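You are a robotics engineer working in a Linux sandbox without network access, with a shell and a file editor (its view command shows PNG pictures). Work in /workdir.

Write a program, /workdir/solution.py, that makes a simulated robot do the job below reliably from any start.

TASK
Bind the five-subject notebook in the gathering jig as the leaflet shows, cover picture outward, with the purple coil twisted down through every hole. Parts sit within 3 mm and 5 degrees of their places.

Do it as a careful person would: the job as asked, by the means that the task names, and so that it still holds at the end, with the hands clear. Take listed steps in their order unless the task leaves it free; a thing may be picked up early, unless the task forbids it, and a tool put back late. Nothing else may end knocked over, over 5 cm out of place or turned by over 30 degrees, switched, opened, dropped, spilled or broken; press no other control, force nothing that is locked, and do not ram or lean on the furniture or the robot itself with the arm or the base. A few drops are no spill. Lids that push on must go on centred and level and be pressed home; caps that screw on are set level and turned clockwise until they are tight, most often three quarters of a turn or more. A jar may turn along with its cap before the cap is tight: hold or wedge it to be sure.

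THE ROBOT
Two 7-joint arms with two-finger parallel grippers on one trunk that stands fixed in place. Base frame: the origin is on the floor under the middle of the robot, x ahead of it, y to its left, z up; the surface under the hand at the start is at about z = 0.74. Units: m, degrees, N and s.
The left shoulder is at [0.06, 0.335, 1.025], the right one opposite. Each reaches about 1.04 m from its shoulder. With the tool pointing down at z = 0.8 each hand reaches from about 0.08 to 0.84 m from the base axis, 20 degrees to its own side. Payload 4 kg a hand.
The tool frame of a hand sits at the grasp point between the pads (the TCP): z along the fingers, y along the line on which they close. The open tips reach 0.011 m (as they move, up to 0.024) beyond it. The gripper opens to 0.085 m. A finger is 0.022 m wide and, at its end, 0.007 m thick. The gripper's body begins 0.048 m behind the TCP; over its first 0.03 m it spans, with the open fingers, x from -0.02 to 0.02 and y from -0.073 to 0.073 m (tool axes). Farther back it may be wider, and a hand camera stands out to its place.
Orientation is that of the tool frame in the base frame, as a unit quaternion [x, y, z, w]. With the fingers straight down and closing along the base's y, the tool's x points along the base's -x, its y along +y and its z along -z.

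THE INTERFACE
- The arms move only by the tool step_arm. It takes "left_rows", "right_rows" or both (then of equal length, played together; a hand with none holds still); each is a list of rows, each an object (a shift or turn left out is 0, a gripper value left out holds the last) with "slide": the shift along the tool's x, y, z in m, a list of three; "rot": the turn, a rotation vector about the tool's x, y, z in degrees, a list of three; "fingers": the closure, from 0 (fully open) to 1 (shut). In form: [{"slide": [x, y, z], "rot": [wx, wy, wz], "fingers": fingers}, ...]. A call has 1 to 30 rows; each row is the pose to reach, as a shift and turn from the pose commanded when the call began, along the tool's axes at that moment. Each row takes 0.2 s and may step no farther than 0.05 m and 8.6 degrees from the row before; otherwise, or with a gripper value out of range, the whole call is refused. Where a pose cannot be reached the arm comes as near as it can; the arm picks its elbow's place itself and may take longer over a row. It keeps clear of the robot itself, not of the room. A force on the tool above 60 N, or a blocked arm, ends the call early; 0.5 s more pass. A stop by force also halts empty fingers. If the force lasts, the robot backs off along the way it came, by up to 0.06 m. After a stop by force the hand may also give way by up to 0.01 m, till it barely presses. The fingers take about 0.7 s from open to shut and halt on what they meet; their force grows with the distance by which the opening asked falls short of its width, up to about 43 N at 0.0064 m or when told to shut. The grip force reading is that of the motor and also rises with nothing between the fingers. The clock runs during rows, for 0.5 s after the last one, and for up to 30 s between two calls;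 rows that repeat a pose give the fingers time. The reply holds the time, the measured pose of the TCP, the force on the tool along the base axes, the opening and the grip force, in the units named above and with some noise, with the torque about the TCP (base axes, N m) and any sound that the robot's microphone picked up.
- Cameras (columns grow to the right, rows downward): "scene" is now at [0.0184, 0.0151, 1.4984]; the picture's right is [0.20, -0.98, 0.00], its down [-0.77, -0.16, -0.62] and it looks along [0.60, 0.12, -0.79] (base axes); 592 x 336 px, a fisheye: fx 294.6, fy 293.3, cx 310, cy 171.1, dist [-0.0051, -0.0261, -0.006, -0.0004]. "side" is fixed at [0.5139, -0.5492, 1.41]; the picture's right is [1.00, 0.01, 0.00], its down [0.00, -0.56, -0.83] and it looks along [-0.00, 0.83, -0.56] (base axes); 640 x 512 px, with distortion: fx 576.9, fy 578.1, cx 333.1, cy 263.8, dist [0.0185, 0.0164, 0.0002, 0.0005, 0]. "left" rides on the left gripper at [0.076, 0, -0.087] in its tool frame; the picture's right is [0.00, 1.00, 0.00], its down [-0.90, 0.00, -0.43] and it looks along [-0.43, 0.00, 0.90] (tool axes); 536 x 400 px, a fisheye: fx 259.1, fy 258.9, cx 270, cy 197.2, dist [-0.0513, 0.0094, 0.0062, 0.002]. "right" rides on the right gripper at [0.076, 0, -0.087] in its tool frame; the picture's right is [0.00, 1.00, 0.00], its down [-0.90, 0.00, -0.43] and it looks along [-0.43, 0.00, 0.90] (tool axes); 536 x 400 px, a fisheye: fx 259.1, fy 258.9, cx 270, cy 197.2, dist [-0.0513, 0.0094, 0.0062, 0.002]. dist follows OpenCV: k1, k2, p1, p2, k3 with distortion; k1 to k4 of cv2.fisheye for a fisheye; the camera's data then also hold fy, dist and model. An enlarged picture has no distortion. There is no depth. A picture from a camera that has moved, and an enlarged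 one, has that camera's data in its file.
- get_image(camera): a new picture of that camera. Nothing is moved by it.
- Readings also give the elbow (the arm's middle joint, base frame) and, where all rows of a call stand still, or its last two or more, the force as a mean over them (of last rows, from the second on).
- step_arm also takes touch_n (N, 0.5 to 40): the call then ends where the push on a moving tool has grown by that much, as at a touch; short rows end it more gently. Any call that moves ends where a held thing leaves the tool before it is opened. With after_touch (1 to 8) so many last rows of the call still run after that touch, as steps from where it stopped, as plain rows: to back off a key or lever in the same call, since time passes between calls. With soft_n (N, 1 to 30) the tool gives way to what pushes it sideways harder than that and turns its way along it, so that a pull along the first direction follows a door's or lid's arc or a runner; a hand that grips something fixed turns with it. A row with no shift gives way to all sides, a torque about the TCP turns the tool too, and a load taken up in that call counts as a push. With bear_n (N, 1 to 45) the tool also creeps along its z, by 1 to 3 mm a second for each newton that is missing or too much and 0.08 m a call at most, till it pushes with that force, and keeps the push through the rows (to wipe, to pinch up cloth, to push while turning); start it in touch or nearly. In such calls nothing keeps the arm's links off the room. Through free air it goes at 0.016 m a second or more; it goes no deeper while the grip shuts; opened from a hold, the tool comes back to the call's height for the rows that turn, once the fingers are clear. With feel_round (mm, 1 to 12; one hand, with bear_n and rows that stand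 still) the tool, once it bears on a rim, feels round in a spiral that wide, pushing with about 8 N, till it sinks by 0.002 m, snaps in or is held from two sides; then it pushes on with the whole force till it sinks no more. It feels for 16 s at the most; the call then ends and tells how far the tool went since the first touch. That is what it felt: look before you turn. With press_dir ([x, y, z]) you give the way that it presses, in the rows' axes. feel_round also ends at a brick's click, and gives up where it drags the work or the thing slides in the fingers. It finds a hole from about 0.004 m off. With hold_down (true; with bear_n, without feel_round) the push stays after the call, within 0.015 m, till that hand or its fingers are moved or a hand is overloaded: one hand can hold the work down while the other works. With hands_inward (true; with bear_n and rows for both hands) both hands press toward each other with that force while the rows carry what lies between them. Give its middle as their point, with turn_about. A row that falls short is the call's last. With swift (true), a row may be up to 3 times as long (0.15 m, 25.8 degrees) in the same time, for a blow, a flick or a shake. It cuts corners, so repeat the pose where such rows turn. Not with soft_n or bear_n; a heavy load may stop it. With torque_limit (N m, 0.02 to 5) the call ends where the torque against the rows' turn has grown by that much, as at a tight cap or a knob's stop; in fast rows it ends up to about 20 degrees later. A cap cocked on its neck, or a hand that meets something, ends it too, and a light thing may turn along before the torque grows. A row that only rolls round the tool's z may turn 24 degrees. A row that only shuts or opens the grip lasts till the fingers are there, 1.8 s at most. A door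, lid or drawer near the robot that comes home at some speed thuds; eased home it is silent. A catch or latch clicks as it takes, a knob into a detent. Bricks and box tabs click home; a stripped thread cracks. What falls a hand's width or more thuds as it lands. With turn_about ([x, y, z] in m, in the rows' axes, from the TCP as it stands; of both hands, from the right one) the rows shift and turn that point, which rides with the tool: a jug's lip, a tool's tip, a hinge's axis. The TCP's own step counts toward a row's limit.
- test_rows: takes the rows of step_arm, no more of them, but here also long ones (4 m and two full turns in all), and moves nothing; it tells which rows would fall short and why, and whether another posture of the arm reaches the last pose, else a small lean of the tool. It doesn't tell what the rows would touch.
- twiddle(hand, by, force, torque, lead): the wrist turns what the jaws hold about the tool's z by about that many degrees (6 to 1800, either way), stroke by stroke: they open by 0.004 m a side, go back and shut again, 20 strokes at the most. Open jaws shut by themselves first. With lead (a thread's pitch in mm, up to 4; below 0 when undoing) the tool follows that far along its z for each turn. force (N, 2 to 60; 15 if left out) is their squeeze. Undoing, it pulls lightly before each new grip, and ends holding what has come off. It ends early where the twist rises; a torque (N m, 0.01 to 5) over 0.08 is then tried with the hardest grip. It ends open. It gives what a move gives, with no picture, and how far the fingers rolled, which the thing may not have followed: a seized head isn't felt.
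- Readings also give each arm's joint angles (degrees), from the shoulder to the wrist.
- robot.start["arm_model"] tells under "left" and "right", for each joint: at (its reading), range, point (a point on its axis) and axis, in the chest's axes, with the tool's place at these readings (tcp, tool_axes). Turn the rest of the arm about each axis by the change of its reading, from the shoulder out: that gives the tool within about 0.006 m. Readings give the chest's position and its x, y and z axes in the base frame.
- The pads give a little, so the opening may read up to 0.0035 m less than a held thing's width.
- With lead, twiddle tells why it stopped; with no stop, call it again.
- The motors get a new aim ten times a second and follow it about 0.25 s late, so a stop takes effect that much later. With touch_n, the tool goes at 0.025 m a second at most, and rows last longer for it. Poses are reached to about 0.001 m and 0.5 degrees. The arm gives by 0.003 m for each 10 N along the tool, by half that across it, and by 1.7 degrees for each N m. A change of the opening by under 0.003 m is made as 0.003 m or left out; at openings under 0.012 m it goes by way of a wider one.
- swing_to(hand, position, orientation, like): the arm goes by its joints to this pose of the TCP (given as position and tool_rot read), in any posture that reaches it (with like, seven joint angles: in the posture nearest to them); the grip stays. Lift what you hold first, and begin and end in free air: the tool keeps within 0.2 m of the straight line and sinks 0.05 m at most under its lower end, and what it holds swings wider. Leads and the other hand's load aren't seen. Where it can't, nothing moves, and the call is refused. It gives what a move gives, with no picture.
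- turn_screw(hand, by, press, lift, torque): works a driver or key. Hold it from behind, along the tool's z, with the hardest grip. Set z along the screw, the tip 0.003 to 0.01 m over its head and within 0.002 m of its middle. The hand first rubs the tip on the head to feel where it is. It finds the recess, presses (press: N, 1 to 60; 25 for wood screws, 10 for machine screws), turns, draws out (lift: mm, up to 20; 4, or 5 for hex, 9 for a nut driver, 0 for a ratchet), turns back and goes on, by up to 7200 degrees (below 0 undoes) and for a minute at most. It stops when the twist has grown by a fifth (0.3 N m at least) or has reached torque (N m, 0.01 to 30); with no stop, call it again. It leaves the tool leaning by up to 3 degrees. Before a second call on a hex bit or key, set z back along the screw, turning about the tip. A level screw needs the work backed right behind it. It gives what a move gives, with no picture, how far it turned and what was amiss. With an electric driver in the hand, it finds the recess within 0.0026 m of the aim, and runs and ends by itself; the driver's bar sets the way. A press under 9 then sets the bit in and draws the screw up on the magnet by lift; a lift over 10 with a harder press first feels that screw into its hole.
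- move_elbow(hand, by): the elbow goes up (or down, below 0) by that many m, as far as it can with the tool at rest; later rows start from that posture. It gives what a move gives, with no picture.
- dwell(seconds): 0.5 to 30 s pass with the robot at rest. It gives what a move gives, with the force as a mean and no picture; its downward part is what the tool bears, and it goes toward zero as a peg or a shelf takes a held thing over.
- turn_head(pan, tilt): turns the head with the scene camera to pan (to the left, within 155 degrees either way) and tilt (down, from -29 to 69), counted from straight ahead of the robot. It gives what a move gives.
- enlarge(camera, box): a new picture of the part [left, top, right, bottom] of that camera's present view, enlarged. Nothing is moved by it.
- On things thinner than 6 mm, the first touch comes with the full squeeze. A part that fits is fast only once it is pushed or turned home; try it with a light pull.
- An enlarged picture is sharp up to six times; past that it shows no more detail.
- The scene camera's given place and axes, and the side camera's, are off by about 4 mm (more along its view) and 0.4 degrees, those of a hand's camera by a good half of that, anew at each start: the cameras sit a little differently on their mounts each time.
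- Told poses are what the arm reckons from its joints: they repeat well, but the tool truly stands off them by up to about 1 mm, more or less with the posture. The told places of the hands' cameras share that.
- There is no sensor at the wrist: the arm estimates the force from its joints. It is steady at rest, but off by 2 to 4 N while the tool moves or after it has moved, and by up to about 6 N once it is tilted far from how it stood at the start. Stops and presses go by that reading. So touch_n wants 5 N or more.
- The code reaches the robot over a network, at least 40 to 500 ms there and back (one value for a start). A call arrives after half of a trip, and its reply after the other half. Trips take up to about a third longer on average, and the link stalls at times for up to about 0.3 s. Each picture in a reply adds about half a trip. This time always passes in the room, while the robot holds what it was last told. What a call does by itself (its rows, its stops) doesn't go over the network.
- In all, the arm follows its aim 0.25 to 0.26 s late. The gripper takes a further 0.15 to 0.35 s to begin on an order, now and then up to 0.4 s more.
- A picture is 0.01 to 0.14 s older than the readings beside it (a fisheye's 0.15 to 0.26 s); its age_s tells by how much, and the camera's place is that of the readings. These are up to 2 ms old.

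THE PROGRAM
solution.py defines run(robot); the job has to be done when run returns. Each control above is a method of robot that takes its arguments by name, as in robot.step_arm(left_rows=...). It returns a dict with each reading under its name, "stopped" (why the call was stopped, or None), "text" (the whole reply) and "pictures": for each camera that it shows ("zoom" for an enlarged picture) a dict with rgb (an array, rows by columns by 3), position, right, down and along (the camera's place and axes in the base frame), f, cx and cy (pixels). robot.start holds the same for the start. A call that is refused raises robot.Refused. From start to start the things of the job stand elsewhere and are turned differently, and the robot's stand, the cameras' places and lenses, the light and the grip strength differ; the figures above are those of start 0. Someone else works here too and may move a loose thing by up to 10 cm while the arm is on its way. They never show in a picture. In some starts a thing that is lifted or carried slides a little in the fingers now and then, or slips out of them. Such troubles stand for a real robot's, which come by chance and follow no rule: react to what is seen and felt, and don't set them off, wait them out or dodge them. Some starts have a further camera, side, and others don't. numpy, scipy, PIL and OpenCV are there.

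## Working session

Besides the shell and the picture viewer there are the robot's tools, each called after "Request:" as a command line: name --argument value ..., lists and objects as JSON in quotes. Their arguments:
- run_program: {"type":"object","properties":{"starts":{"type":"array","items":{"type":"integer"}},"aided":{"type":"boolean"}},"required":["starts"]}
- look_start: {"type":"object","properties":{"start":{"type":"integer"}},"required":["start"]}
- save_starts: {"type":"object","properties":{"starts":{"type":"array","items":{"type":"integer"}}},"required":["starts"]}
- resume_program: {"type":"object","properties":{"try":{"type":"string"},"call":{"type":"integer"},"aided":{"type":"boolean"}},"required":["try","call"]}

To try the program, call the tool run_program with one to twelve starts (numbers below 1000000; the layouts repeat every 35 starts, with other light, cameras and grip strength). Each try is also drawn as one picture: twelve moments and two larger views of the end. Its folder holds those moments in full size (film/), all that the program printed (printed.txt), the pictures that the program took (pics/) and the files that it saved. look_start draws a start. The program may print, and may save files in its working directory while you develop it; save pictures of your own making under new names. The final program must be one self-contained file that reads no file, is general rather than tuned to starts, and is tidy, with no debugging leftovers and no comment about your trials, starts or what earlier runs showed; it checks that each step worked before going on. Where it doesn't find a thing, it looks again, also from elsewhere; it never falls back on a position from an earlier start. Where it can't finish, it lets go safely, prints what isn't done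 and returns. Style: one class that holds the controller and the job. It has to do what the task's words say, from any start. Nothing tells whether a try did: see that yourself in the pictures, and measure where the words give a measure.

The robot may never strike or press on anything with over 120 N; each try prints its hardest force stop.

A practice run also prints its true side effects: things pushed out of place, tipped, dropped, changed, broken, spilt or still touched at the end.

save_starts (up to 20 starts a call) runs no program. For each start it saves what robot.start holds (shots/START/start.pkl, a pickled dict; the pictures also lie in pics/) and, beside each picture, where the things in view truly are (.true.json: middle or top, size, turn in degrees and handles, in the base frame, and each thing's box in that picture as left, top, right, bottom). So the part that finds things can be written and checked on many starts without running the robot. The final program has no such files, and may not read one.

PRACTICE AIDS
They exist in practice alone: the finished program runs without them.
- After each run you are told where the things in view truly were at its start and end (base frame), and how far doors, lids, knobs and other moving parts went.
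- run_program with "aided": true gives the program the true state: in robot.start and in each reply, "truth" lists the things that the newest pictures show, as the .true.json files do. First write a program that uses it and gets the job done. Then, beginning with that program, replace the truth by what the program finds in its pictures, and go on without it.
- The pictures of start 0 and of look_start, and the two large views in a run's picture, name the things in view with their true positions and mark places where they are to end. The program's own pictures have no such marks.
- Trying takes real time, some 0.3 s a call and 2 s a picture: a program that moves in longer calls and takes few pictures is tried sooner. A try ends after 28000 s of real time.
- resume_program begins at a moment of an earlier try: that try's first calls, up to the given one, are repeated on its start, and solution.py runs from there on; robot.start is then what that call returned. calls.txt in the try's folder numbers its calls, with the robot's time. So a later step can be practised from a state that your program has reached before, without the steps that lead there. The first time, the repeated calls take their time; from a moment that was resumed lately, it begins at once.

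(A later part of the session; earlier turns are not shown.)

Request:
run_program --starts '[0,1,2,3,4,5,6,7,8,9,10,11]' --aided true

```text
start 0: the program ran to its end; ended at 21 s after 6 calls; force stops 0; side effects: none; picture: runs/023_start0/film.png
truly, at the start (base frame, m): back board middle [0.539, -0.028, 0.829], turned -98.0 degrees; punched section middle [0.708, 0.351, 0.829], turned -95.0 degrees; punched section middle [0.662, -0.044, 0.829], turned -98.0 degrees; punched section middle [0.585, 0.362, 0.829], turned -95.0 degrees; punched section middle [0.477, -0.02, 0.829], turned -98.0 degrees; punched section middle [0.6, -0.036, 0.829], turned -98.0 degrees; front cover middle [0.647, 0.356, 0.829], turned -95.0 degrees; short binding coil middle [0.509, 0.369, 0.837], turned -95.0 degrees; collating rack middle [0.56, -0.031, 0.77], turned -98.0 degrees; sample board middle [0.513, -0.228, 0.755], turned -90.0 degrees; sample board middle [0.513, -0.31, 0.755], turned -90.0 degrees; sample board middle [0.669, -0.228, 0.755], turned -91.0 degrees; drying rack middle [0.591, -0.31, 0.747], turned -90.0 degrees; sample board middle [0.513, -0.392, 0.755], turned -91.0 degrees; sample board middle [0.669, -0.31, 0.755], turned -89.0 degrees; collating rack middle [0.606, 0.36, 0.78], turned -95.0 degrees
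truly, at the end (base frame, m): back board middle [0.539, -0.028, 0.829], turned -98.0 degrees; punched section middle [0.708, 0.351, 0.829], turned -95.0 degrees; punched section middle [0.662, -0.044, 0.829], turned -98.0 degrees; punched section middle [0.585, 0.362, 0.829], turned -95.0 degrees; punched section middle [0.477, -0.02, 0.829], turned -98.0 degrees; punched section middle [0.6, -0.036, 0.829], turned -98.0 degrees; front cover middle [0.647, 0.356, 0.829], turned -95.0 degrees; short binding coil middle [0.509, 0.369, 0.837], turned -95.0 degrees; sample board middle [0.513, -0.31, 0.755], turned -90.0 degrees; sample board middle [0.513, -0.392, 0.755], turned -91.0 degrees; sample board middle [0.513, -0.228, 0.755], turned -90.0 degrees; back cover middle [0.483, -0.52, 0.774], turned 180.0 degrees; cover rest middle [0.483, -0.52, 0.747], turned -90.0 degrees
 l 8.8 [0.2027, 0.3284, 1.0133] F [0.7, 0.1, -0.7] T [-0.13, 0.02, 0.02] w 0.0852 j7 0.7 
[-1.0, -22.1, -0.6, 129.0, -0.2, 73.0, 0.7]
 r 17.0 [0.203, -0.329, 1.0134] F [0.0, 1.4, 0.6] T [-0.26, 0.06, 0.05] w 0.0852 j7 0.6 
[-0.6, -21.9, -0.3, 129.0, -0.1, 73.0, 0.6]
0.05, 0.04]
right_gripper_width: 0.0852
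right_gripper_force: 0.1
right_joint angles: [-0.6, -21.9, -0.3, 128.9, -0.1, 73.0, 0.6]
right_elbow: [-0.097, -0.334, 1.415]
chest position: [0.0001, -0.0001, 1.0248]
chest axes: [[1.0, 0.0, 0.0], [0.0, 1.0, 0.0], [0.0, 0.0, 1.0]]
head pan, tilt: [17.1, 50.0] []

start 1: the program ran to its end; ended at 20 s after 6 calls; force stops 0; side effects: none; picture: runs/023_start1/film.png
truly, at the start (base frame, m): back board middle [0.597, 0.011, 0.829], turned -106.0 degrees; punched section middle [0.722, 0.453, 0.829], turned -59.0 degrees; punched section middle [0.716, -0.023, 0.829], turned -106.0 degrees; punched section middle [0.616, 0.39, 0.829], turned -59.0 degrees; punched section middle [0.537, 0.028, 0.829], turned -106.0 degrees; punched section middle [0.656, -0.006, 0.829], turned -106.0 degrees; front cover middle [0.669, 0.422, 0.829], turned -59.0 degrees; short binding coil middle [0.551, 0.351, 0.837], turned -59.0 degrees; sample board middle [0.563, -0.178, 0.755], turned -90.0 degrees; collating rack middle [0.617, 0.005, 0.77], turned -106.0 degrees; sample board middle [0.563, -0.26, 0.755], turned -90.0 degrees
truly, at the end (base frame, m): back board middle [0.597, 0.011, 0.829], turned -106.0 degrees; punched section middle [0.722, 0.453, 0.829], turned -59.0 degrees; punched section middle [0.716, -0.023, 0.829], turned -106.0 degrees; punched section middle [0.616, 0.39, 0.829], turned -59.0 degrees; punched section middle [0.537, 0.028, 0.829], turned -106.0 degrees; punched section middle [0.656, -0.006, 0.829], turned -106.0 degrees; front cover middle [0.669, 0.422, 0.829], turned -59.0 degrees; short binding coil middle [0.551, 0.351, 0.837], turned -59.0 degrees; back cover middle [0.533, -0.47, 0.774], turned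 180.0 degrees; sample board middle [0.563, -0.342, 0.755], turned -91.0 degrees; cover rest middle [0.533, -0.47, 0.747], turned -90.0 degrees; sample board middle [0.563, -0.26, 0.755], turned -90.0 degrees
 l 9.3 [0.2032, 0.3286, 1.0138] F [1.6, 1.4, 1.1] T [-0.04, 0.33, 0.19] w 0.0853 j7 0.1 
[-0.6, -22.0, -0.5, 128.9, -0.1, 73.1, 0.1]
 r 17.4 [0.2029, -0.3291, 1.0138] F [0.2, 0.4, -0.5] T [-0.31, -0.04, -0.05] w 0.0853 j7 0.8 
[-1.3, -21.9, -0.7, 128.9, -0.3, 73.1, 0.8]
 -0.03, -0.06]
right_gripper_width: 0.0853
right_gripper_force: 0.1
right_joint angles: [-1.3, -21.8, -0.7, 128.9, -0.3, 73.1, 0.8]
right_elbow: [-0.097, -0.332, 1.4149]
chest position: [0.0, 0.0001, 1.0249]
chest axes: [[1.0, 0.0, 0.0], [0.0, 1.0, 0.0], [0.0, 0.0, 1.0]]
head pan, tilt: [16.9, 50.0] []

start 2: the program ran to its end; ended at 18 s after 6 calls; force stops 0; side effects: none; picture: runs/023_start2/film.png
truly, at the start (base frame, m): back board middle [0.661, -0.08, 0.829], turned -105.0 degrees; punched section middle [0.713, 0.353, 0.829], turned -96.0 degrees; punched section middle [0.78, -0.111, 0.829], turned -105.0 degrees; punched section middle [0.59, 0.366, 0.829], turned -96.0 degrees; punched section middle [0.6, -0.064, 0.829], turned -105.0 degrees; punched section middle [0.72, -0.095, 0.829], turned -105.0 degrees; front cover middle [0.652, 0.359, 0.829], turned -96.0 degrees; short binding coil middle [0.514, 0.374, 0.837], turned -96.0 degrees; sample board middle [0.563, -0.228, 0.755], turned -90.0 degrees; sample board middle [0.563, -0.31, 0.755], turned -90.0 degrees; collating rack middle [0.611, 0.363, 0.78], turned -96.0 degrees; sample board middle [0.563, -0.392, 0.755], turned -91.0 degrees; collating rack middle [0.681, -0.085, 0.77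], turned -105.0 degrees; drying rack middle [0.641, -0.31, 0.747], turned -90.0 degrees
truly, at the end (base frame, m): back board middle [0.661, -0.08, 0.829], turned -105.0 degrees; punched section middle [0.713, 0.353, 0.829], turned -96.0 degrees; punched section middle [0.78, -0.111, 0.829], turned -105.0 degrees; punched section middle [0.59, 0.366, 0.829], turned -96.0 degrees; punched section middle [0.6, -0.064, 0.829], turned -105.0 degrees; punched section middle [0.72, -0.095, 0.829], turned -105.0 degrees; front cover middle [0.652, 0.359, 0.829], turned -96.0 degrees; short binding coil middle [0.514, 0.374, 0.837], turned -96.0 degrees; sample board middle [0.563, -0.31, 0.755], turned -90.0 degrees; sample board middle [0.563, -0.392, 0.755], turned -91.0 degrees
 l 8.3 [0.2031, 0.3283, 1.0138] F [-0.2, -0.8, 0.1] T [0.0, -0.17, -0.04] w 0.085 j7 0.1 
[-1.0, -22.0, -0.9, 128.9, -0.2, 73.1, 0.1]
 r 16.4 [0.2035, -0.3285, 1.0133] F [-1.8, 0.3, -1.3] T [-0.01, -0.3, 0.11] w 0.085 j7 -0.2 
[-0.1, -22.0, -0.4, 129.0, 0.1, 72.9, -0.2]
, -0.28, 0.13]
right_gripper_width: 0.085
right_gripper_force: 0.1
right_joint angles: [-0.1, -22.1, -0.3, 129.1, 0.1, 72.9, 0.0]
right_elbow: [-0.099, -0.335, 1.4149]
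chest position: [-0.0002, -0.0, 1.0249]
chest axes: [[1.0, 0.0, 0.0], [0.0, 1.0, 0.0], [0.0, 0.0, 1.0]]
head pan, tilt: [17.1, 50.1] []

start 3: the program ran to its end; ended at 18 s after 6 calls; force stops 0; side effects: none; picture: runs/023_start3/film.png
truly, at the start (base frame, m): back board middle [0.607, -0.021, 0.829], turned -90.0 degrees; punched section middle [0.688, 0.379, 0.829], turned -95.0 degrees; punched section middle [0.731, -0.022, 0.829], turned -90.0 degrees; punched section middle [0.564, 0.389, 0.829], turned -95.0 degrees; punched section middle [0.545, -0.021, 0.829], turned -90.0 degrees; punched section middle [0.669, -0.022, 0.829], turned -90.0 degrees; front cover middle [0.626, 0.384, 0.829], turned -95.0 degrees; short binding coil middle [0.489, 0.395, 0.837], turned -95.0 degrees; sample board middle [0.513, -0.178, 0.755], turned -90.0 degrees; collating rack middle [0.585, 0.387, 0.78], turned -95.0 degrees; sample board middle [0.513, -0.26, 0.755], turned -90.0 degrees; collating rack middle [0.628, -0.022, 0.77], turned -90.0 degrees; drying rack middle [0.591, -0.26, 0.747], turned -90.0 degrees; sample board middle [0.669, -0.178, 0.755], turned -91.0 degrees; sample board middle [0.513, -0.342, 0.755], turned -91.0 degrees; sample board middle [0.669, -0.26, 0.755], turned -89.0 degrees
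truly, at the end (base frame, m): back board middle [0.607, -0.021, 0.829], turned -90.0 degrees; punched section middle [0.688, 0.379, 0.829], turned -95.0 degrees; punched section middle [0.731, -0.022, 0.829], turned -90.0 degrees; punched section middle [0.564, 0.389, 0.829], turned -95.0 degrees; punched section middle [0.545, -0.021, 0.829], turned -90.0 degrees; punched section middle [0.669, -0.022, 0.829], turned -90.0 degrees; front cover middle [0.626, 0.384, 0.829], turned -95.0 degrees; short binding coil middle [0.489, 0.395, 0.837], turned -95.0 degrees; sample board middle [0.513, -0.342, 0.755], turned -91.0 degrees; back cover middle [0.483, -0.47, 0.774], turned 180.0 degrees; sample board middle [0.513, -0.26, 0.755], turned -90.0 degrees; cover rest middle [0.483, -0.47, 0.747], turned -90.0 degrees; sample board middle [0.513, -0.178, 0.755], turned -90.0 degrees
 l 8.5 [0.2028, 0.3285, 1.0132] F [-0.3, -0.5, 0.6] T [-0.13, -0.02, 0.04] w 0.0851 j7 0.3 
[0.1, -21.9, 0.3, 129.0, -0.1, 73.0, 0.3]
 r 16.4 [0.203, -0.3289, 1.0131] F [0.2, 0.5, 0.4] T [0.17, -0.03, -0.05] w 0.0851 j7 0.8 
[-0.8, -22.0, -0.2, 129.1, -0.2, 73.0, 0.8]
 -0.04]
right_gripper_width: 0.0851
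right_gripper_force: 0.0
right_joint angles: [-0.8, -22.0, -0.2, 129.0, -0.2, 73.0, 0.8]
right_elbow: [-0.0969, -0.3329, 1.4149]
chest position: [-0.0002, -0.0001, 1.0246]
chest axes: [[1.0, 0.0, 0.0], [0.0, 1.0, 0.0], [0.0, 0.0, 1.0]]
head pan, tilt: [16.9, 49.9] []

start 4: the program ran to its end; ended at 18 s after 6 calls; force stops 0; side effects: none; picture: runs/023_start4/film.png
truly, at the start (base frame, m): back board middle [0.632, -0.105, 0.829], turned -93.0 degrees; punched section middle [0.716, 0.315, 0.829], turned -107.0 degrees; punched section middle [0.756, -0.111, 0.829], turned -93.0 degrees; punched section middle [0.598, 0.352, 0.829], turned -107.0 degrees; punched section middle [0.57, -0.102, 0.829], turned -93.0 degrees; punched section middle [0.694, -0.108, 0.829], turned -93.0 degrees; front cover middle [0.657, 0.334, 0.829], turned -108.0 degrees; short binding coil middle [0.525, 0.375, 0.837], turned -108.0 degrees; sample board middle [0.513, -0.228, 0.755], turned -90.0 degrees; collating rack middle [0.618, 0.346, 0.78], turned -107.0 degrees; sample board middle [0.513, -0.31, 0.755], turned -90.0 degrees; collating rack middle [0.653, -0.106, 0.77], turned -93.0 degrees; drying rack middle [0.591, -0.31, 0.747], turned -90.0 degrees; sample board middle [0.669, -0.228, 0.755], turned -91.0 degrees; sample board middle [0.513, -0.392, 0.755], turned -91.0 degrees; sample board middle [0.669, -0.31, 0.755], turned -89.0 degrees
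truly, at the end (base frame, m): back board middle [0.632, -0.105, 0.829], turned -93.0 degrees; punched section middle [0.716, 0.315, 0.829], turned -107.0 degrees; punched section middle [0.756, -0.111, 0.829], turned -93.0 degrees; punched section middle [0.598, 0.352, 0.829], turned -107.0 degrees; punched section middle [0.57, -0.102, 0.829], turned -93.0 degrees; punched section middle [0.694, -0.108, 0.829], turned -93.0 degrees; front cover middle [0.657, 0.334, 0.829], turned -108.0 degrees; short binding coil middle [0.525, 0.375, 0.837], turned -108.0 degrees; sample board middle [0.513, -0.31, 0.755], turned -90.0 degrees; sample board middle [0.513, -0.392, 0.755], turned -91.0 degrees; sample board middle [0.513, -0.228, 0.755], turned -90.0 degrees; back cover middle [0.483, -0.52, 0.774], turned 180.0 degrees; cover rest middle [0.483, -0.52, 0.747], turned -90.0 degrees
 l 8.3 [0.2022, 0.3285, 1.0138] F [0.4, -0.6, -0.2] T [-0.12, 0.08, 0.09] w 0.0853 j7 0.0 
[-0.8, -22.3, -0.8, 129.1, -0.1, 73.0, 0.0]
 r 16.0 [0.2028, -0.3284, 1.0137] F [1.3, 0.5, 0.1] T [-0.06, 0.21, 0.02] w 0.0853 j7 0.4 
[-1.4, -22.0, -1.2, 128.9, -0.2, 73.1, 0.4]
2, 0.01]
right_gripper_width: 0.0853
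right_gripper_force: 0.1
right_joint angles: [-1.4, -21.9, -1.2, 128.9, -0.2, 73.1, 0.4]
right_elbow: [-0.0971, -0.3321, 1.4149]
chest position: [-0.0001, 0.0002, 1.0251]
chest axes: [[1.0, 0.0, 0.0], [0.0, 1.0, 0.0], [0.0, 0.0, 1.0]]
head pan, tilt: [17.0, 50.1] []

start 5: the program ran to its end; ended at 19 s after 6 calls; force stops 0; side effects: none; picture: runs/023_start5/film.png
truly, at the start (base frame, m): back board middle [0.567, 0.05, 0.829], turned -74.0 degrees; punched section middle [0.714, 0.475, 0.829], turned -82.0 degrees; punched section middle [0.686, 0.085, 0.829], turned -74.0 degrees; punched section middle [0.591, 0.457, 0.829], turned -82.0 degrees; punched section middle [0.507, 0.033, 0.829], turned -74.0 degrees; punched section middle [0.626, 0.067, 0.829], turned -74.0 degrees; front cover middle [0.653, 0.466, 0.829], turned -82.0 degrees; short binding coil middle [0.516, 0.445, 0.837], turned -82.0 degrees; collating rack middle [0.612, 0.46, 0.78], turned -82.0 degrees; sample board middle [0.513, -0.128, 0.755], turned -90.0 degrees; sample board middle [0.513, -0.21, 0.755], turned -90.0 degrees
truly, at the end (base frame, m): back board middle [0.567, 0.05, 0.829], turned -74.0 degrees; punched section middle [0.714, 0.475, 0.829], turned -82.0 degrees; punched section middle [0.686, 0.085, 0.829], turned -74.0 degrees; punched section middle [0.591, 0.457, 0.829], turned -82.0 degrees; punched section middle [0.507, 0.033, 0.829], turned -74.0 degrees; punched section middle [0.626, 0.067, 0.829], turned -74.0 degrees; front cover middle [0.653, 0.466, 0.829], turned -82.0 degrees; short binding coil middle [0.516, 0.445, 0.837], turned -82.0 degrees; back cover middle [0.483, -0.42, 0.774], turned 180.0 degrees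; cover rest middle [0.483, -0.42, 0.747], turned -90.0 degrees; sample board middle [0.513, -0.292, 0.755], turned -91.0 degrees; sample board middle [0.513, -0.21, 0.755], turned -90.0 degrees
 l 8.4 [0.2034, 0.3286, 1.0135] F [0.6, -0.5, -0.2] T [0.01, 0.22, -0.06] w 0.085 j7 0.2 
[0.0, -22.0, 0.1, 129.0, -0.1, 73.0, 0.2]
 r 16.3 [0.2031, -0.3287, 1.0136] F [0.8, 0.0, -0.1] T [0.05, 0.13, 0.03] w 0.085 j7 0.6 
[-0.5, -21.9, -0.3, 128.9, -0.1, 73.1, 0.6]
0.12, 0.03]
right_gripper_width: 0.085
right_gripper_force: 0.1
right_joint angles: [-0.5, -21.9, -0.3, 128.9, -0.1, 73.1, 0.6]
right_elbow: [-0.0968, -0.334, 1.415]
chest position: [-0.0001, 0.0001, 1.0248]
chest axes: [[1.0, 0.0, 0.0], [0.0, 1.0, 0.0], [0.0, 0.0, 1.0]]
head pan, tilt: [17.0, 50.1] []

start 6: the program ran to its end; ended at 21 s after 6 calls; force stops 0; side effects: none; picture: runs/023_start6/film.png
truly, at the start (base frame, m): back board middle [0.565, -0.041, 0.829], turned -82.0 degrees; punched section middle [0.619, 0.389, 0.829], turned -81.0 degrees; punched section middle [0.688, -0.024, 0.829], turned -82.0 degrees; punched section middle [0.497, 0.369, 0.829], turned -81.0 degrees; punched section middle [0.504, -0.05, 0.829], turned -82.0 degrees; punched section middle [0.627, -0.032, 0.829], turned -82.0 degrees; front cover middle [0.559, 0.379, 0.829], turned -81.0 degrees; short binding coil middle [0.422, 0.357, 0.837], turned -81.0 degrees; collating rack middle [0.518, 0.372, 0.78], turned -81.0 degrees; sample board middle [0.463, -0.178, 0.755], turned -90.0 degrees; collating rack middle [0.586, -0.038, 0.77], turned -82.0 degrees; sample board middle [0.463, -0.26, 0.755], turned -90.0 degrees; sample board middle [0.619, -0.178, 0.755], turned -91.0 degrees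; drying rack middle [0.541, -0.26, 0.747], turned -90.0 degrees; sample board middle [0.619, -0.26, 0.755], turned -89.0 degrees; sample board middle [0.463, -0.342, 0.755], turned -91.0 degrees
truly, at the end (base frame, m): back board middle [0.565, -0.041, 0.829], turned -82.0 degrees; punched section middle [0.619, 0.389, 0.829], turned -81.0 degrees; punched section middle [0.688, -0.024, 0.829], turned -82.0 degrees; punched section middle [0.497, 0.369, 0.829], turned -81.0 degrees; punched section middle [0.504, -0.05, 0.829], turned -82.0 degrees; punched section middle [0.627, -0.032, 0.829], turned -82.0 degrees; front cover middle [0.559, 0.379, 0.829], turned -81.0 degrees; short binding coil middle [0.422, 0.357, 0.837], turned -81.0 degrees; sample board middle [0.463, -0.342, 0.755], turned -91.0 degrees; sample board middle [0.463, -0.26, 0.755], turned -90.0 degrees; back cover middle [0.433, -0.47, 0.774], turned 180.0 degrees; cover rest middle [0.433, -0.47, 0.747], turned -90.0 degrees; sample board middle [0.463, -0.178, 0.755], turned -90.0 degrees; collating rack middle [0.518, 0.372, 0.78], turned -81.0 degrees; drying rack middle [0.541, -0.26, 0.747], turned -90.0 degrees
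 l 9.0 [0.2027, 0.3281, 1.0136] F [1.5, -0.4, -1.0] T [0.16, 0.23, 0.23] w 0.0853 j7 0.2 
[-0.7, -22.0, -0.5, 129.0, -0.2, 73.0, 0.2]
 r 17.1 [0.2031, -0.3283, 1.0139] F [1.2, 0.4, 1.9] T [-0.15, 0.3, -0.07] w 0.0853 j7 0.5 
[-1.2, -21.8, -1.0, 128.9, -0.2, 73.1, 0.5]
1, -0.07]
right_gripper_width: 0.0853
right_gripper_force: 0.0
right_joint angles: [-1.2, -21.8, -1.0, 128.8, -0.2, 73.1, 0.5]
right_elbow: [-0.096, -0.3321, 1.415]
chest position: [-0.0001, -0.0001, 1.0248]
chest axes: [[1.0, 0.0, 0.0], [0.0, 1.0, 0.0], [0.0, 0.0, 1.0]]
head pan, tilt: [17.1, 50.0] []

start 7: the program ran to its end; ended at 19 s after 6 calls; force stops 0; side effects: none; picture: runs/023_start7/film.png
truly, at the start (base frame, m): back board middle [0.483, -0.037, 0.829], turned -89.0 degrees; punched section middle [0.69, 0.301, 0.829], turned -102.0 degrees; punched section middle [0.607, -0.035, 0.829], turned -89.0 degrees; punched section middle [0.569, 0.327, 0.829], turned -102.0 degrees; punched section middle [0.421, -0.037, 0.829], turned -89.0 degrees; punched section middle [0.545, -0.036, 0.829], turned -89.0 degrees; front cover middle [0.63, 0.314, 0.829], turned -102.0 degrees; short binding coil middle [0.495, 0.342, 0.837], turned -102.0 degrees; collating rack middle [0.504, -0.036, 0.77], turned -89.0 degrees; sample board middle [0.463, -0.228, 0.755], turned -90.0 degrees; sample board middle [0.619, -0.228, 0.755], turned -91.0 degrees; collating rack middle [0.59, 0.322, 0.78], turned -102.0 degrees; sample board middle [0.463, -0.31, 0.755], turned -90.0 degrees; drying rack middle [0.541, -0.31, 0.747], turned -90.0 degrees; sample board middle [0.619, -0.31, 0.755], turned -89.0 degrees; sample board middle [0.463, -0.392, 0.755], turned -91.0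 degrees
truly, at the end (base frame, m): back board middle [0.483, -0.037, 0.829], turned -89.0 degrees; punched section middle [0.69, 0.301, 0.829], turned -102.0 degrees; punched section middle [0.607, -0.035, 0.829], turned -89.0 degrees; punched section middle [0.569, 0.327, 0.829], turned -102.0 degrees; punched section middle [0.421, -0.037, 0.829], turned -89.0 degrees; punched section middle [0.545, -0.036, 0.829], turned -89.0 degrees; front cover middle [0.63, 0.314, 0.829], turned -102.0 degrees; short binding coil middle [0.495, 0.342, 0.837], turned -102.0 degrees; sample board middle [0.463, -0.31, 0.755], turned -90.0 degrees; sample board middle [0.463, -0.392, 0.755], turned -91.0 degrees; sample board middle [0.463, -0.228, 0.755], turned -90.0 degrees; back cover middle [0.433, -0.52, 0.774], turned 180.0 degrees; cover rest middle [0.433, -0.52, 0.747], turned -90.0 degrees; drying rack middle [0.541, -0.31, 0.747], turned -90.0 degrees
 l 9.2 [0.2028, 0.3291, 1.0135] F [-0.4, 1.2, 0.6] T [-0.08, -0.02, -0.02] w 0.0853 j7 -0.1 
[-0.3, -22.1, -0.3, 129.1, 0.0, 72.9, -0.1]
 r 17.1 [0.2029, -0.3285, 1.0138] F [1.4, 1.9, 0.6] T [-0.24, 0.18, -0.11] w 0.0853 j7 -0.2 
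[-0.1, -22.1, -0.3, 129.0, 0.1, 73.0, -0.2]
 0.18, -0.12]
right_gripper_width: 0.0853
right_gripper_force: 0.0
right_joint angles: [-0.1, -22.1, -0.3, 129.0, 0.1, 73.0, -0.1]
right_elbow: [-0.0979, -0.335, 1.415]
chest position: [0.0001, -0.0, 1.0247]
chest axes: [[1.0, 0.0, 0.0], [0.0, 1.0, 0.0], [0.0, 0.0, 1.0]]
head pan, tilt: [17.1, 49.9] []

start 8: the program ran to its end; ended at 19 s after 6 calls; force stops 0; side effects: none; picture: runs/023_start8/film.png
truly, at the start (base frame, m): back board middle [0.552, -0.036, 0.829], turned -87.0 degrees; punched section middle [0.747, 0.337, 0.829], turned -81.0 degrees; punched section middle [0.676, -0.029, 0.829], turned -87.0 degrees; punched section middle [0.624, 0.318, 0.829], turned -81.0 degrees; punched section middle [0.49, -0.04, 0.829], turned -87.0 degrees; punched section middle [0.614, -0.032, 0.829], turned -87.0 degrees; front cover middle [0.686, 0.327, 0.829], turned -81.0 degrees; short binding coil middle [0.549, 0.307, 0.837], turned -82.0 degrees; collating rack middle [0.645, 0.321, 0.78], turned -81.0 degrees; sample board middle [0.513, -0.228, 0.755], turned -90.0 degrees; sample board middle [0.513, -0.31, 0.755], turned -90.0 degrees; collating rack middle [0.573, -0.035, 0.77], turned -87.0 degrees; drying rack middle [0.591, -0.31, 0.747], turned -90.0 degrees; sample board middle [0.513, -0.392, 0.755], turned -91.0 degrees; sample board middle [0.669, -0.228, 0.755], turned -91.0 degrees
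truly, at the end (base frame, m): back board middle [0.552, -0.036, 0.829], turned -87.0 degrees; punched section middle [0.747, 0.337, 0.829], turned -81.0 degrees; punched section middle [0.676, -0.029, 0.829], turned -87.0 degrees; punched section middle [0.624, 0.318, 0.829], turned -81.0 degrees; punched section middle [0.49, -0.04, 0.829], turned -87.0 degrees; punched section middle [0.614, -0.032, 0.829], turned -87.0 degrees; front cover middle [0.686, 0.327, 0.829], turned -81.0 degrees; short binding coil middle [0.549, 0.307, 0.837], turned -82.0 degrees; sample board middle [0.513, -0.31, 0.755], turned -90.0 degrees; sample board middle [0.513, -0.392, 0.755], turned -91.0 degrees; sample board middle [0.513, -0.228, 0.755], turned -90.0 degrees; back cover middle [0.483, -0.52, 0.774], turned 180.0 degrees; cover rest middle [0.483, -0.52, 0.747], turned -90.0 degrees
 l 9.2 [0.2027, 0.3288, 1.014] F [-1.6, 2.2, 0.9] T [-0.44, -0.21, -0.01] w 0.0853 j7 -0.5 
[0.5, -22.1, 0.1, 129.0, 0.2, 73.1, -0.5]
 r 17.3 [0.2028, -0.3285, 1.0136] F [-0.8, -2.6, -0.1] T [0.24, -0.16, -0.1] w 0.0853 j7 0.1 
[-0.3, -22.0, -0.3, 128.9, -0.1, 73.1, 0.1]
17, -0.1]
right_gripper_width: 0.0853
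right_gripper_force: 0.0
right_joint angles: [-0.3, -21.9, -0.4, 128.9, 0.0, 73.1, 0.1]
right_elbow: [-0.0969, -0.3339, 1.4151]
chest position: [-0.0001, 0.0002, 1.0249]
chest axes: [[1.0, 0.0, 0.0], [0.0, 1.0, 0.0], [0.0, 0.0, 1.0]]
head pan, tilt: [17.1, 50.0] []

start 9: the program ran to its end; ended at 21 s after 6 calls; force stops 0; side effects: none; picture: runs/023_start9/film.png
truly, at the start (base frame, m): back board middle [0.571, 0.011, 0.829], turned -81.0 degrees; punched section middle [0.665, 0.439, 0.829], turned -105.0 degrees; punched section middle [0.693, 0.03, 0.829], turned -81.0 degrees; punched section middle [0.546, 0.472, 0.829], turned -105.0 degrees; punched section middle [0.509, 0.002, 0.829], turned -81.0 degrees; punched section middle [0.632, 0.021, 0.829], turned -81.0 degrees; front cover middle [0.606, 0.456, 0.829], turned -105.0 degrees; short binding coil middle [0.472, 0.491, 0.837], turned -105.0 degrees; sample board middle [0.463, -0.128, 0.755], turned -90.0 degrees; sample board middle [0.463, -0.21, 0.755], turned -90.0 degrees; collating rack middle [0.592, 0.014, 0.77], turned -81.0 degrees; sample board middle [0.619, -0.128, 0.755], turned -91.0 degrees; drying rack middle [0.541, -0.21, 0.747], turned -90.0 degrees; sample board middle [0.619, -0.21, 0.755], turned -89.0 degrees; sample board middle [0.463, -0.292, 0.755], turned -91.0 degrees; collating rack middle [0.566, 0.466, 0.78], turned -105.0 degrees
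truly, at the end (base frame, m): back board middle [0.571, 0.011, 0.829], turned -81.0 degrees; punched section middle [0.665, 0.439, 0.829], turned -105.0 degrees; punched section middle [0.693, 0.03, 0.829], turned -81.0 degrees; punched section middle [0.546, 0.472, 0.829], turned -105.0 degrees; punched section middle [0.509, 0.002, 0.829], turned -81.0 degrees; punched section middle [0.632, 0.021, 0.829], turned -81.0 degrees; front cover middle [0.606, 0.456, 0.829], turned -105.0 degrees; short binding coil middle [0.472, 0.491, 0.837], turned -105.0 degrees; back cover middle [0.433, -0.42, 0.774], turned 180.0 degrees; cover rest middle [0.433, -0.42, 0.747], turned -90.0 degrees; sample board middle [0.463, -0.292, 0.755], turned -91.0 degrees; sample board middle [0.463, -0.21, 0.755], turned -90.0 degrees; sample board middle [0.463, -0.128, 0.755], turned -90.0 degrees; sample board middle [0.463, -0.548, 0.755], turned -90.0 degrees; drying rack middle [0.541, -0.21, 0.747], turned -90.0 degrees
 l 9.1 [0.2033, 0.3288, 1.0136] F [1.2, 0.2, -0.1] T [-0.13, 0.37, 0.02] w 0.0851 j7 0.0 
[-0.3, -21.9, -0.2, 128.9, 0.0, 73.0, 0.0]
 r 17.2 [0.2028, -0.3286, 1.0137] F [-0.5, -0.7, 0.5] T [0.29, 0.04, -0.02] w 0.0851 j7 0.1 
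[-0.4, -22.0, -0.3, 129.0, -0.1, 73.0, 0.1]
0.03, -0.03]
right_gripper_width: 0.0851
right_gripper_force: 0.0
right_joint angles: [-0.3, -22.0, -0.3, 128.9, -0.1, 73.0, 0.1]
right_elbow: [-0.097, -0.3339, 1.4149]
chest position: [0.0, -0.0001, 1.0248]
chest axes: [[1.0, 0.0, 0.0], [0.0, 1.0, 0.0], [0.0, 0.0, 1.0]]
head pan, tilt: [17.0, 49.9] []

start 10: the program ran to its end; ended at 20 s after 6 calls; force stops 0; side effects: none; picture: runs/023_start10/film.png
truly, at the start (base frame, m): back board middle [0.555, -0.065, 0.829], turned -82.0 degrees; punched section middle [0.737, 0.319, 0.829], turned -100.0 degrees; punched section middle [0.677, -0.047, 0.829], turned -82.0 degrees; punched section middle [0.615, 0.341, 0.829], turned -100.0 degrees; punched section middle [0.493, -0.074, 0.829], turned -82.0 degrees; punched section middle [0.616, -0.056, 0.829], turned -82.0 degrees; front cover middle [0.676, 0.33, 0.829], turned -100.0 degrees; short binding coil middle [0.54, 0.355, 0.837], turned -100.0 degrees; sample board middle [0.513, -0.228, 0.755], turned -90.0 degrees; collating rack middle [0.576, -0.062, 0.77], turned -82.0 degrees; collating rack middle [0.636, 0.337, 0.78], turned -100.0 degrees; sample board middle [0.513, -0.31, 0.755], turned -90.0 degrees; sample board middle [0.669, -0.228, 0.755], turned -91.0 degrees; drying rack middle [0.591, -0.31, 0.747], turned -90.0 degrees; sample board middle [0.513, -0.392, 0.755], turned -91.0 degrees; sample board middle [0.669, -0.31, 0.755], turned -89.0 degrees
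truly, at the end (base frame, m): back board middle [0.555, -0.065, 0.829], turned -82.0 degrees; punched section middle [0.737, 0.319, 0.829], turned -100.0 degrees; punched section middle [0.677, -0.047, 0.829], turned -82.0 degrees; punched section middle [0.615, 0.341, 0.829], turned -100.0 degrees; punched section middle [0.493, -0.074, 0.829], turned -82.0 degrees; punched section middle [0.616, -0.056, 0.829], turned -82.0 degrees; front cover middle [0.676, 0.33, 0.829], turned -100.0 degrees; short binding coil middle [0.54, 0.355, 0.837], turned -100.0 degrees; sample board middle [0.513, -0.31, 0.755], turned -90.0 degrees; sample board middle [0.513, -0.392, 0.755], turned -91.0 degrees; sample board middle [0.513, -0.228, 0.755], turned -90.0 degrees; back cover middle [0.483, -0.52, 0.774], turned 180.0 degrees; cover rest middle [0.483, -0.52, 0.747], turned -90.0 degrees
 l 9.1 [0.2028, 0.3282, 1.0136] F [0.1, -0.6, -0.4] T [0.11, -0.01, -0.05] w 0.0852 j7 0.6 
[-1.0, -22.1, -0.8, 129.0, -0.2, 73.0, 0.6]
 r 17.1 [0.2032, -0.3287, 1.0136] F [0.3, -1.2, -0.7] T [0.03, 0.05, -0.17] w 0.0852 j7 0.6 
[-1.1, -21.9, -0.7, 128.9, -0.3, 73.1, 0.6]
1, -0.17]
right_gripper_width: 0.0852
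right_gripper_force: 0.1
right_joint angles: [-1.1, -21.9, -0.7, 128.9, -0.3, 73.0, 0.6]
right_elbow: [-0.097, -0.3322, 1.4152]
chest position: [-0.0002, 0.0001, 1.0248]
chest axes: [[1.0, 0.0, 0.0], [0.0, 1.0, 0.0], [0.0, 0.0, 1.0]]
head pan, tilt: [16.9, 50.0] []

start 11: the program ran to its end; ended at 19 s after 6 calls; force stops 0; side effects: none; picture: runs/023_start11/film.png
truly, at the start (base frame, m): back board middle [0.62, -0.02, 0.829], turned -63.0 degrees; punched section middle [0.753, 0.354, 0.829], turned -111.0 degrees; punched section middle [0.73, 0.037, 0.829], turned -63.0 degrees; punched section middle [0.638, 0.398, 0.829], turned -111.0 degrees; punched section middle [0.564, -0.048, 0.829], turned -63.0 degrees; punched section middle [0.675, 0.008, 0.829], turned -63.0 degrees; front cover middle [0.696, 0.376, 0.829], turned -111.0 degrees; short binding coil middle [0.567, 0.425, 0.837], turned -111.0 degrees; sample board middle [0.563, -0.178, 0.755], turned -90.0 degrees; collating rack middle [0.638, -0.01, 0.77], turned -63.0 degrees; sample board middle [0.563, -0.26, 0.755], turned -90.0 degrees; drying rack middle [0.641, -0.26, 0.747], turned -90.0 degrees; sample board middle [0.719, -0.178, 0.755], turned -91.0 degrees; sample board middle [0.563, -0.342, 0.755], turned -91.0 degrees
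truly, at the end (base frame, m): back board middle [0.62, -0.02, 0.829], turned -63.0 degrees; punched section middle [0.753, 0.354, 0.829], turned -111.0 degrees; punched section middle [0.73, 0.037, 0.829], turned -63.0 degrees; punched section middle [0.638, 0.398, 0.829], turned -111.0 degrees; punched section middle [0.564, -0.048, 0.829], turned -63.0 degrees; punched section middle [0.675, 0.008, 0.829], turned -63.0 degrees; front cover middle [0.696, 0.376, 0.829], turned -111.0 degrees; short binding coil middle [0.567, 0.425, 0.837], turned -111.0 degrees; back cover middle [0.533, -0.47, 0.774], turned 180.0 degrees; sample board middle [0.563, -0.342, 0.755], turned -91.0 degrees; sample board middle [0.563, -0.26, 0.755], turned -90.0 degrees; cover rest middle [0.533, -0.47, 0.747], turned -90.0 degrees
 l 9.0 [0.2029, 0.3285, 1.0134] F [1.0, 0.0, 0.4] T [0.05, 0.18, 0.0] w 0.0851 j7 0.0 
[0.3, -21.9, 0.4, 129.0, -0.1, 73.1, 0.0]
 r 17.0 [0.2028, -0.3289, 1.0131] F [3.3, 0.8, 1.0] T [0.0, 0.46, 0.26] w 0.0851 j7 0.7 
[-1.4, -21.8, -1.0, 129.0, -0.2, 73.0, 0.7]
3, 0.42, 0.25]
right_gripper_width: 0.0851
right_gripper_force: 0.1
right_joint angles: [-1.4, -21.8, -1.0, 128.9, -0.2, 73.1, 0.7]
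right_elbow: [-0.097, -0.331, 1.415]
chest position: [0.0001, -0.0, 1.0249]
chest axes: [[1.0, 0.0, 0.0], [0.0, 1.0, 0.0], [0.0, 0.0, 1.0]]
head pan, tilt: [17.1, 49.9] []
```

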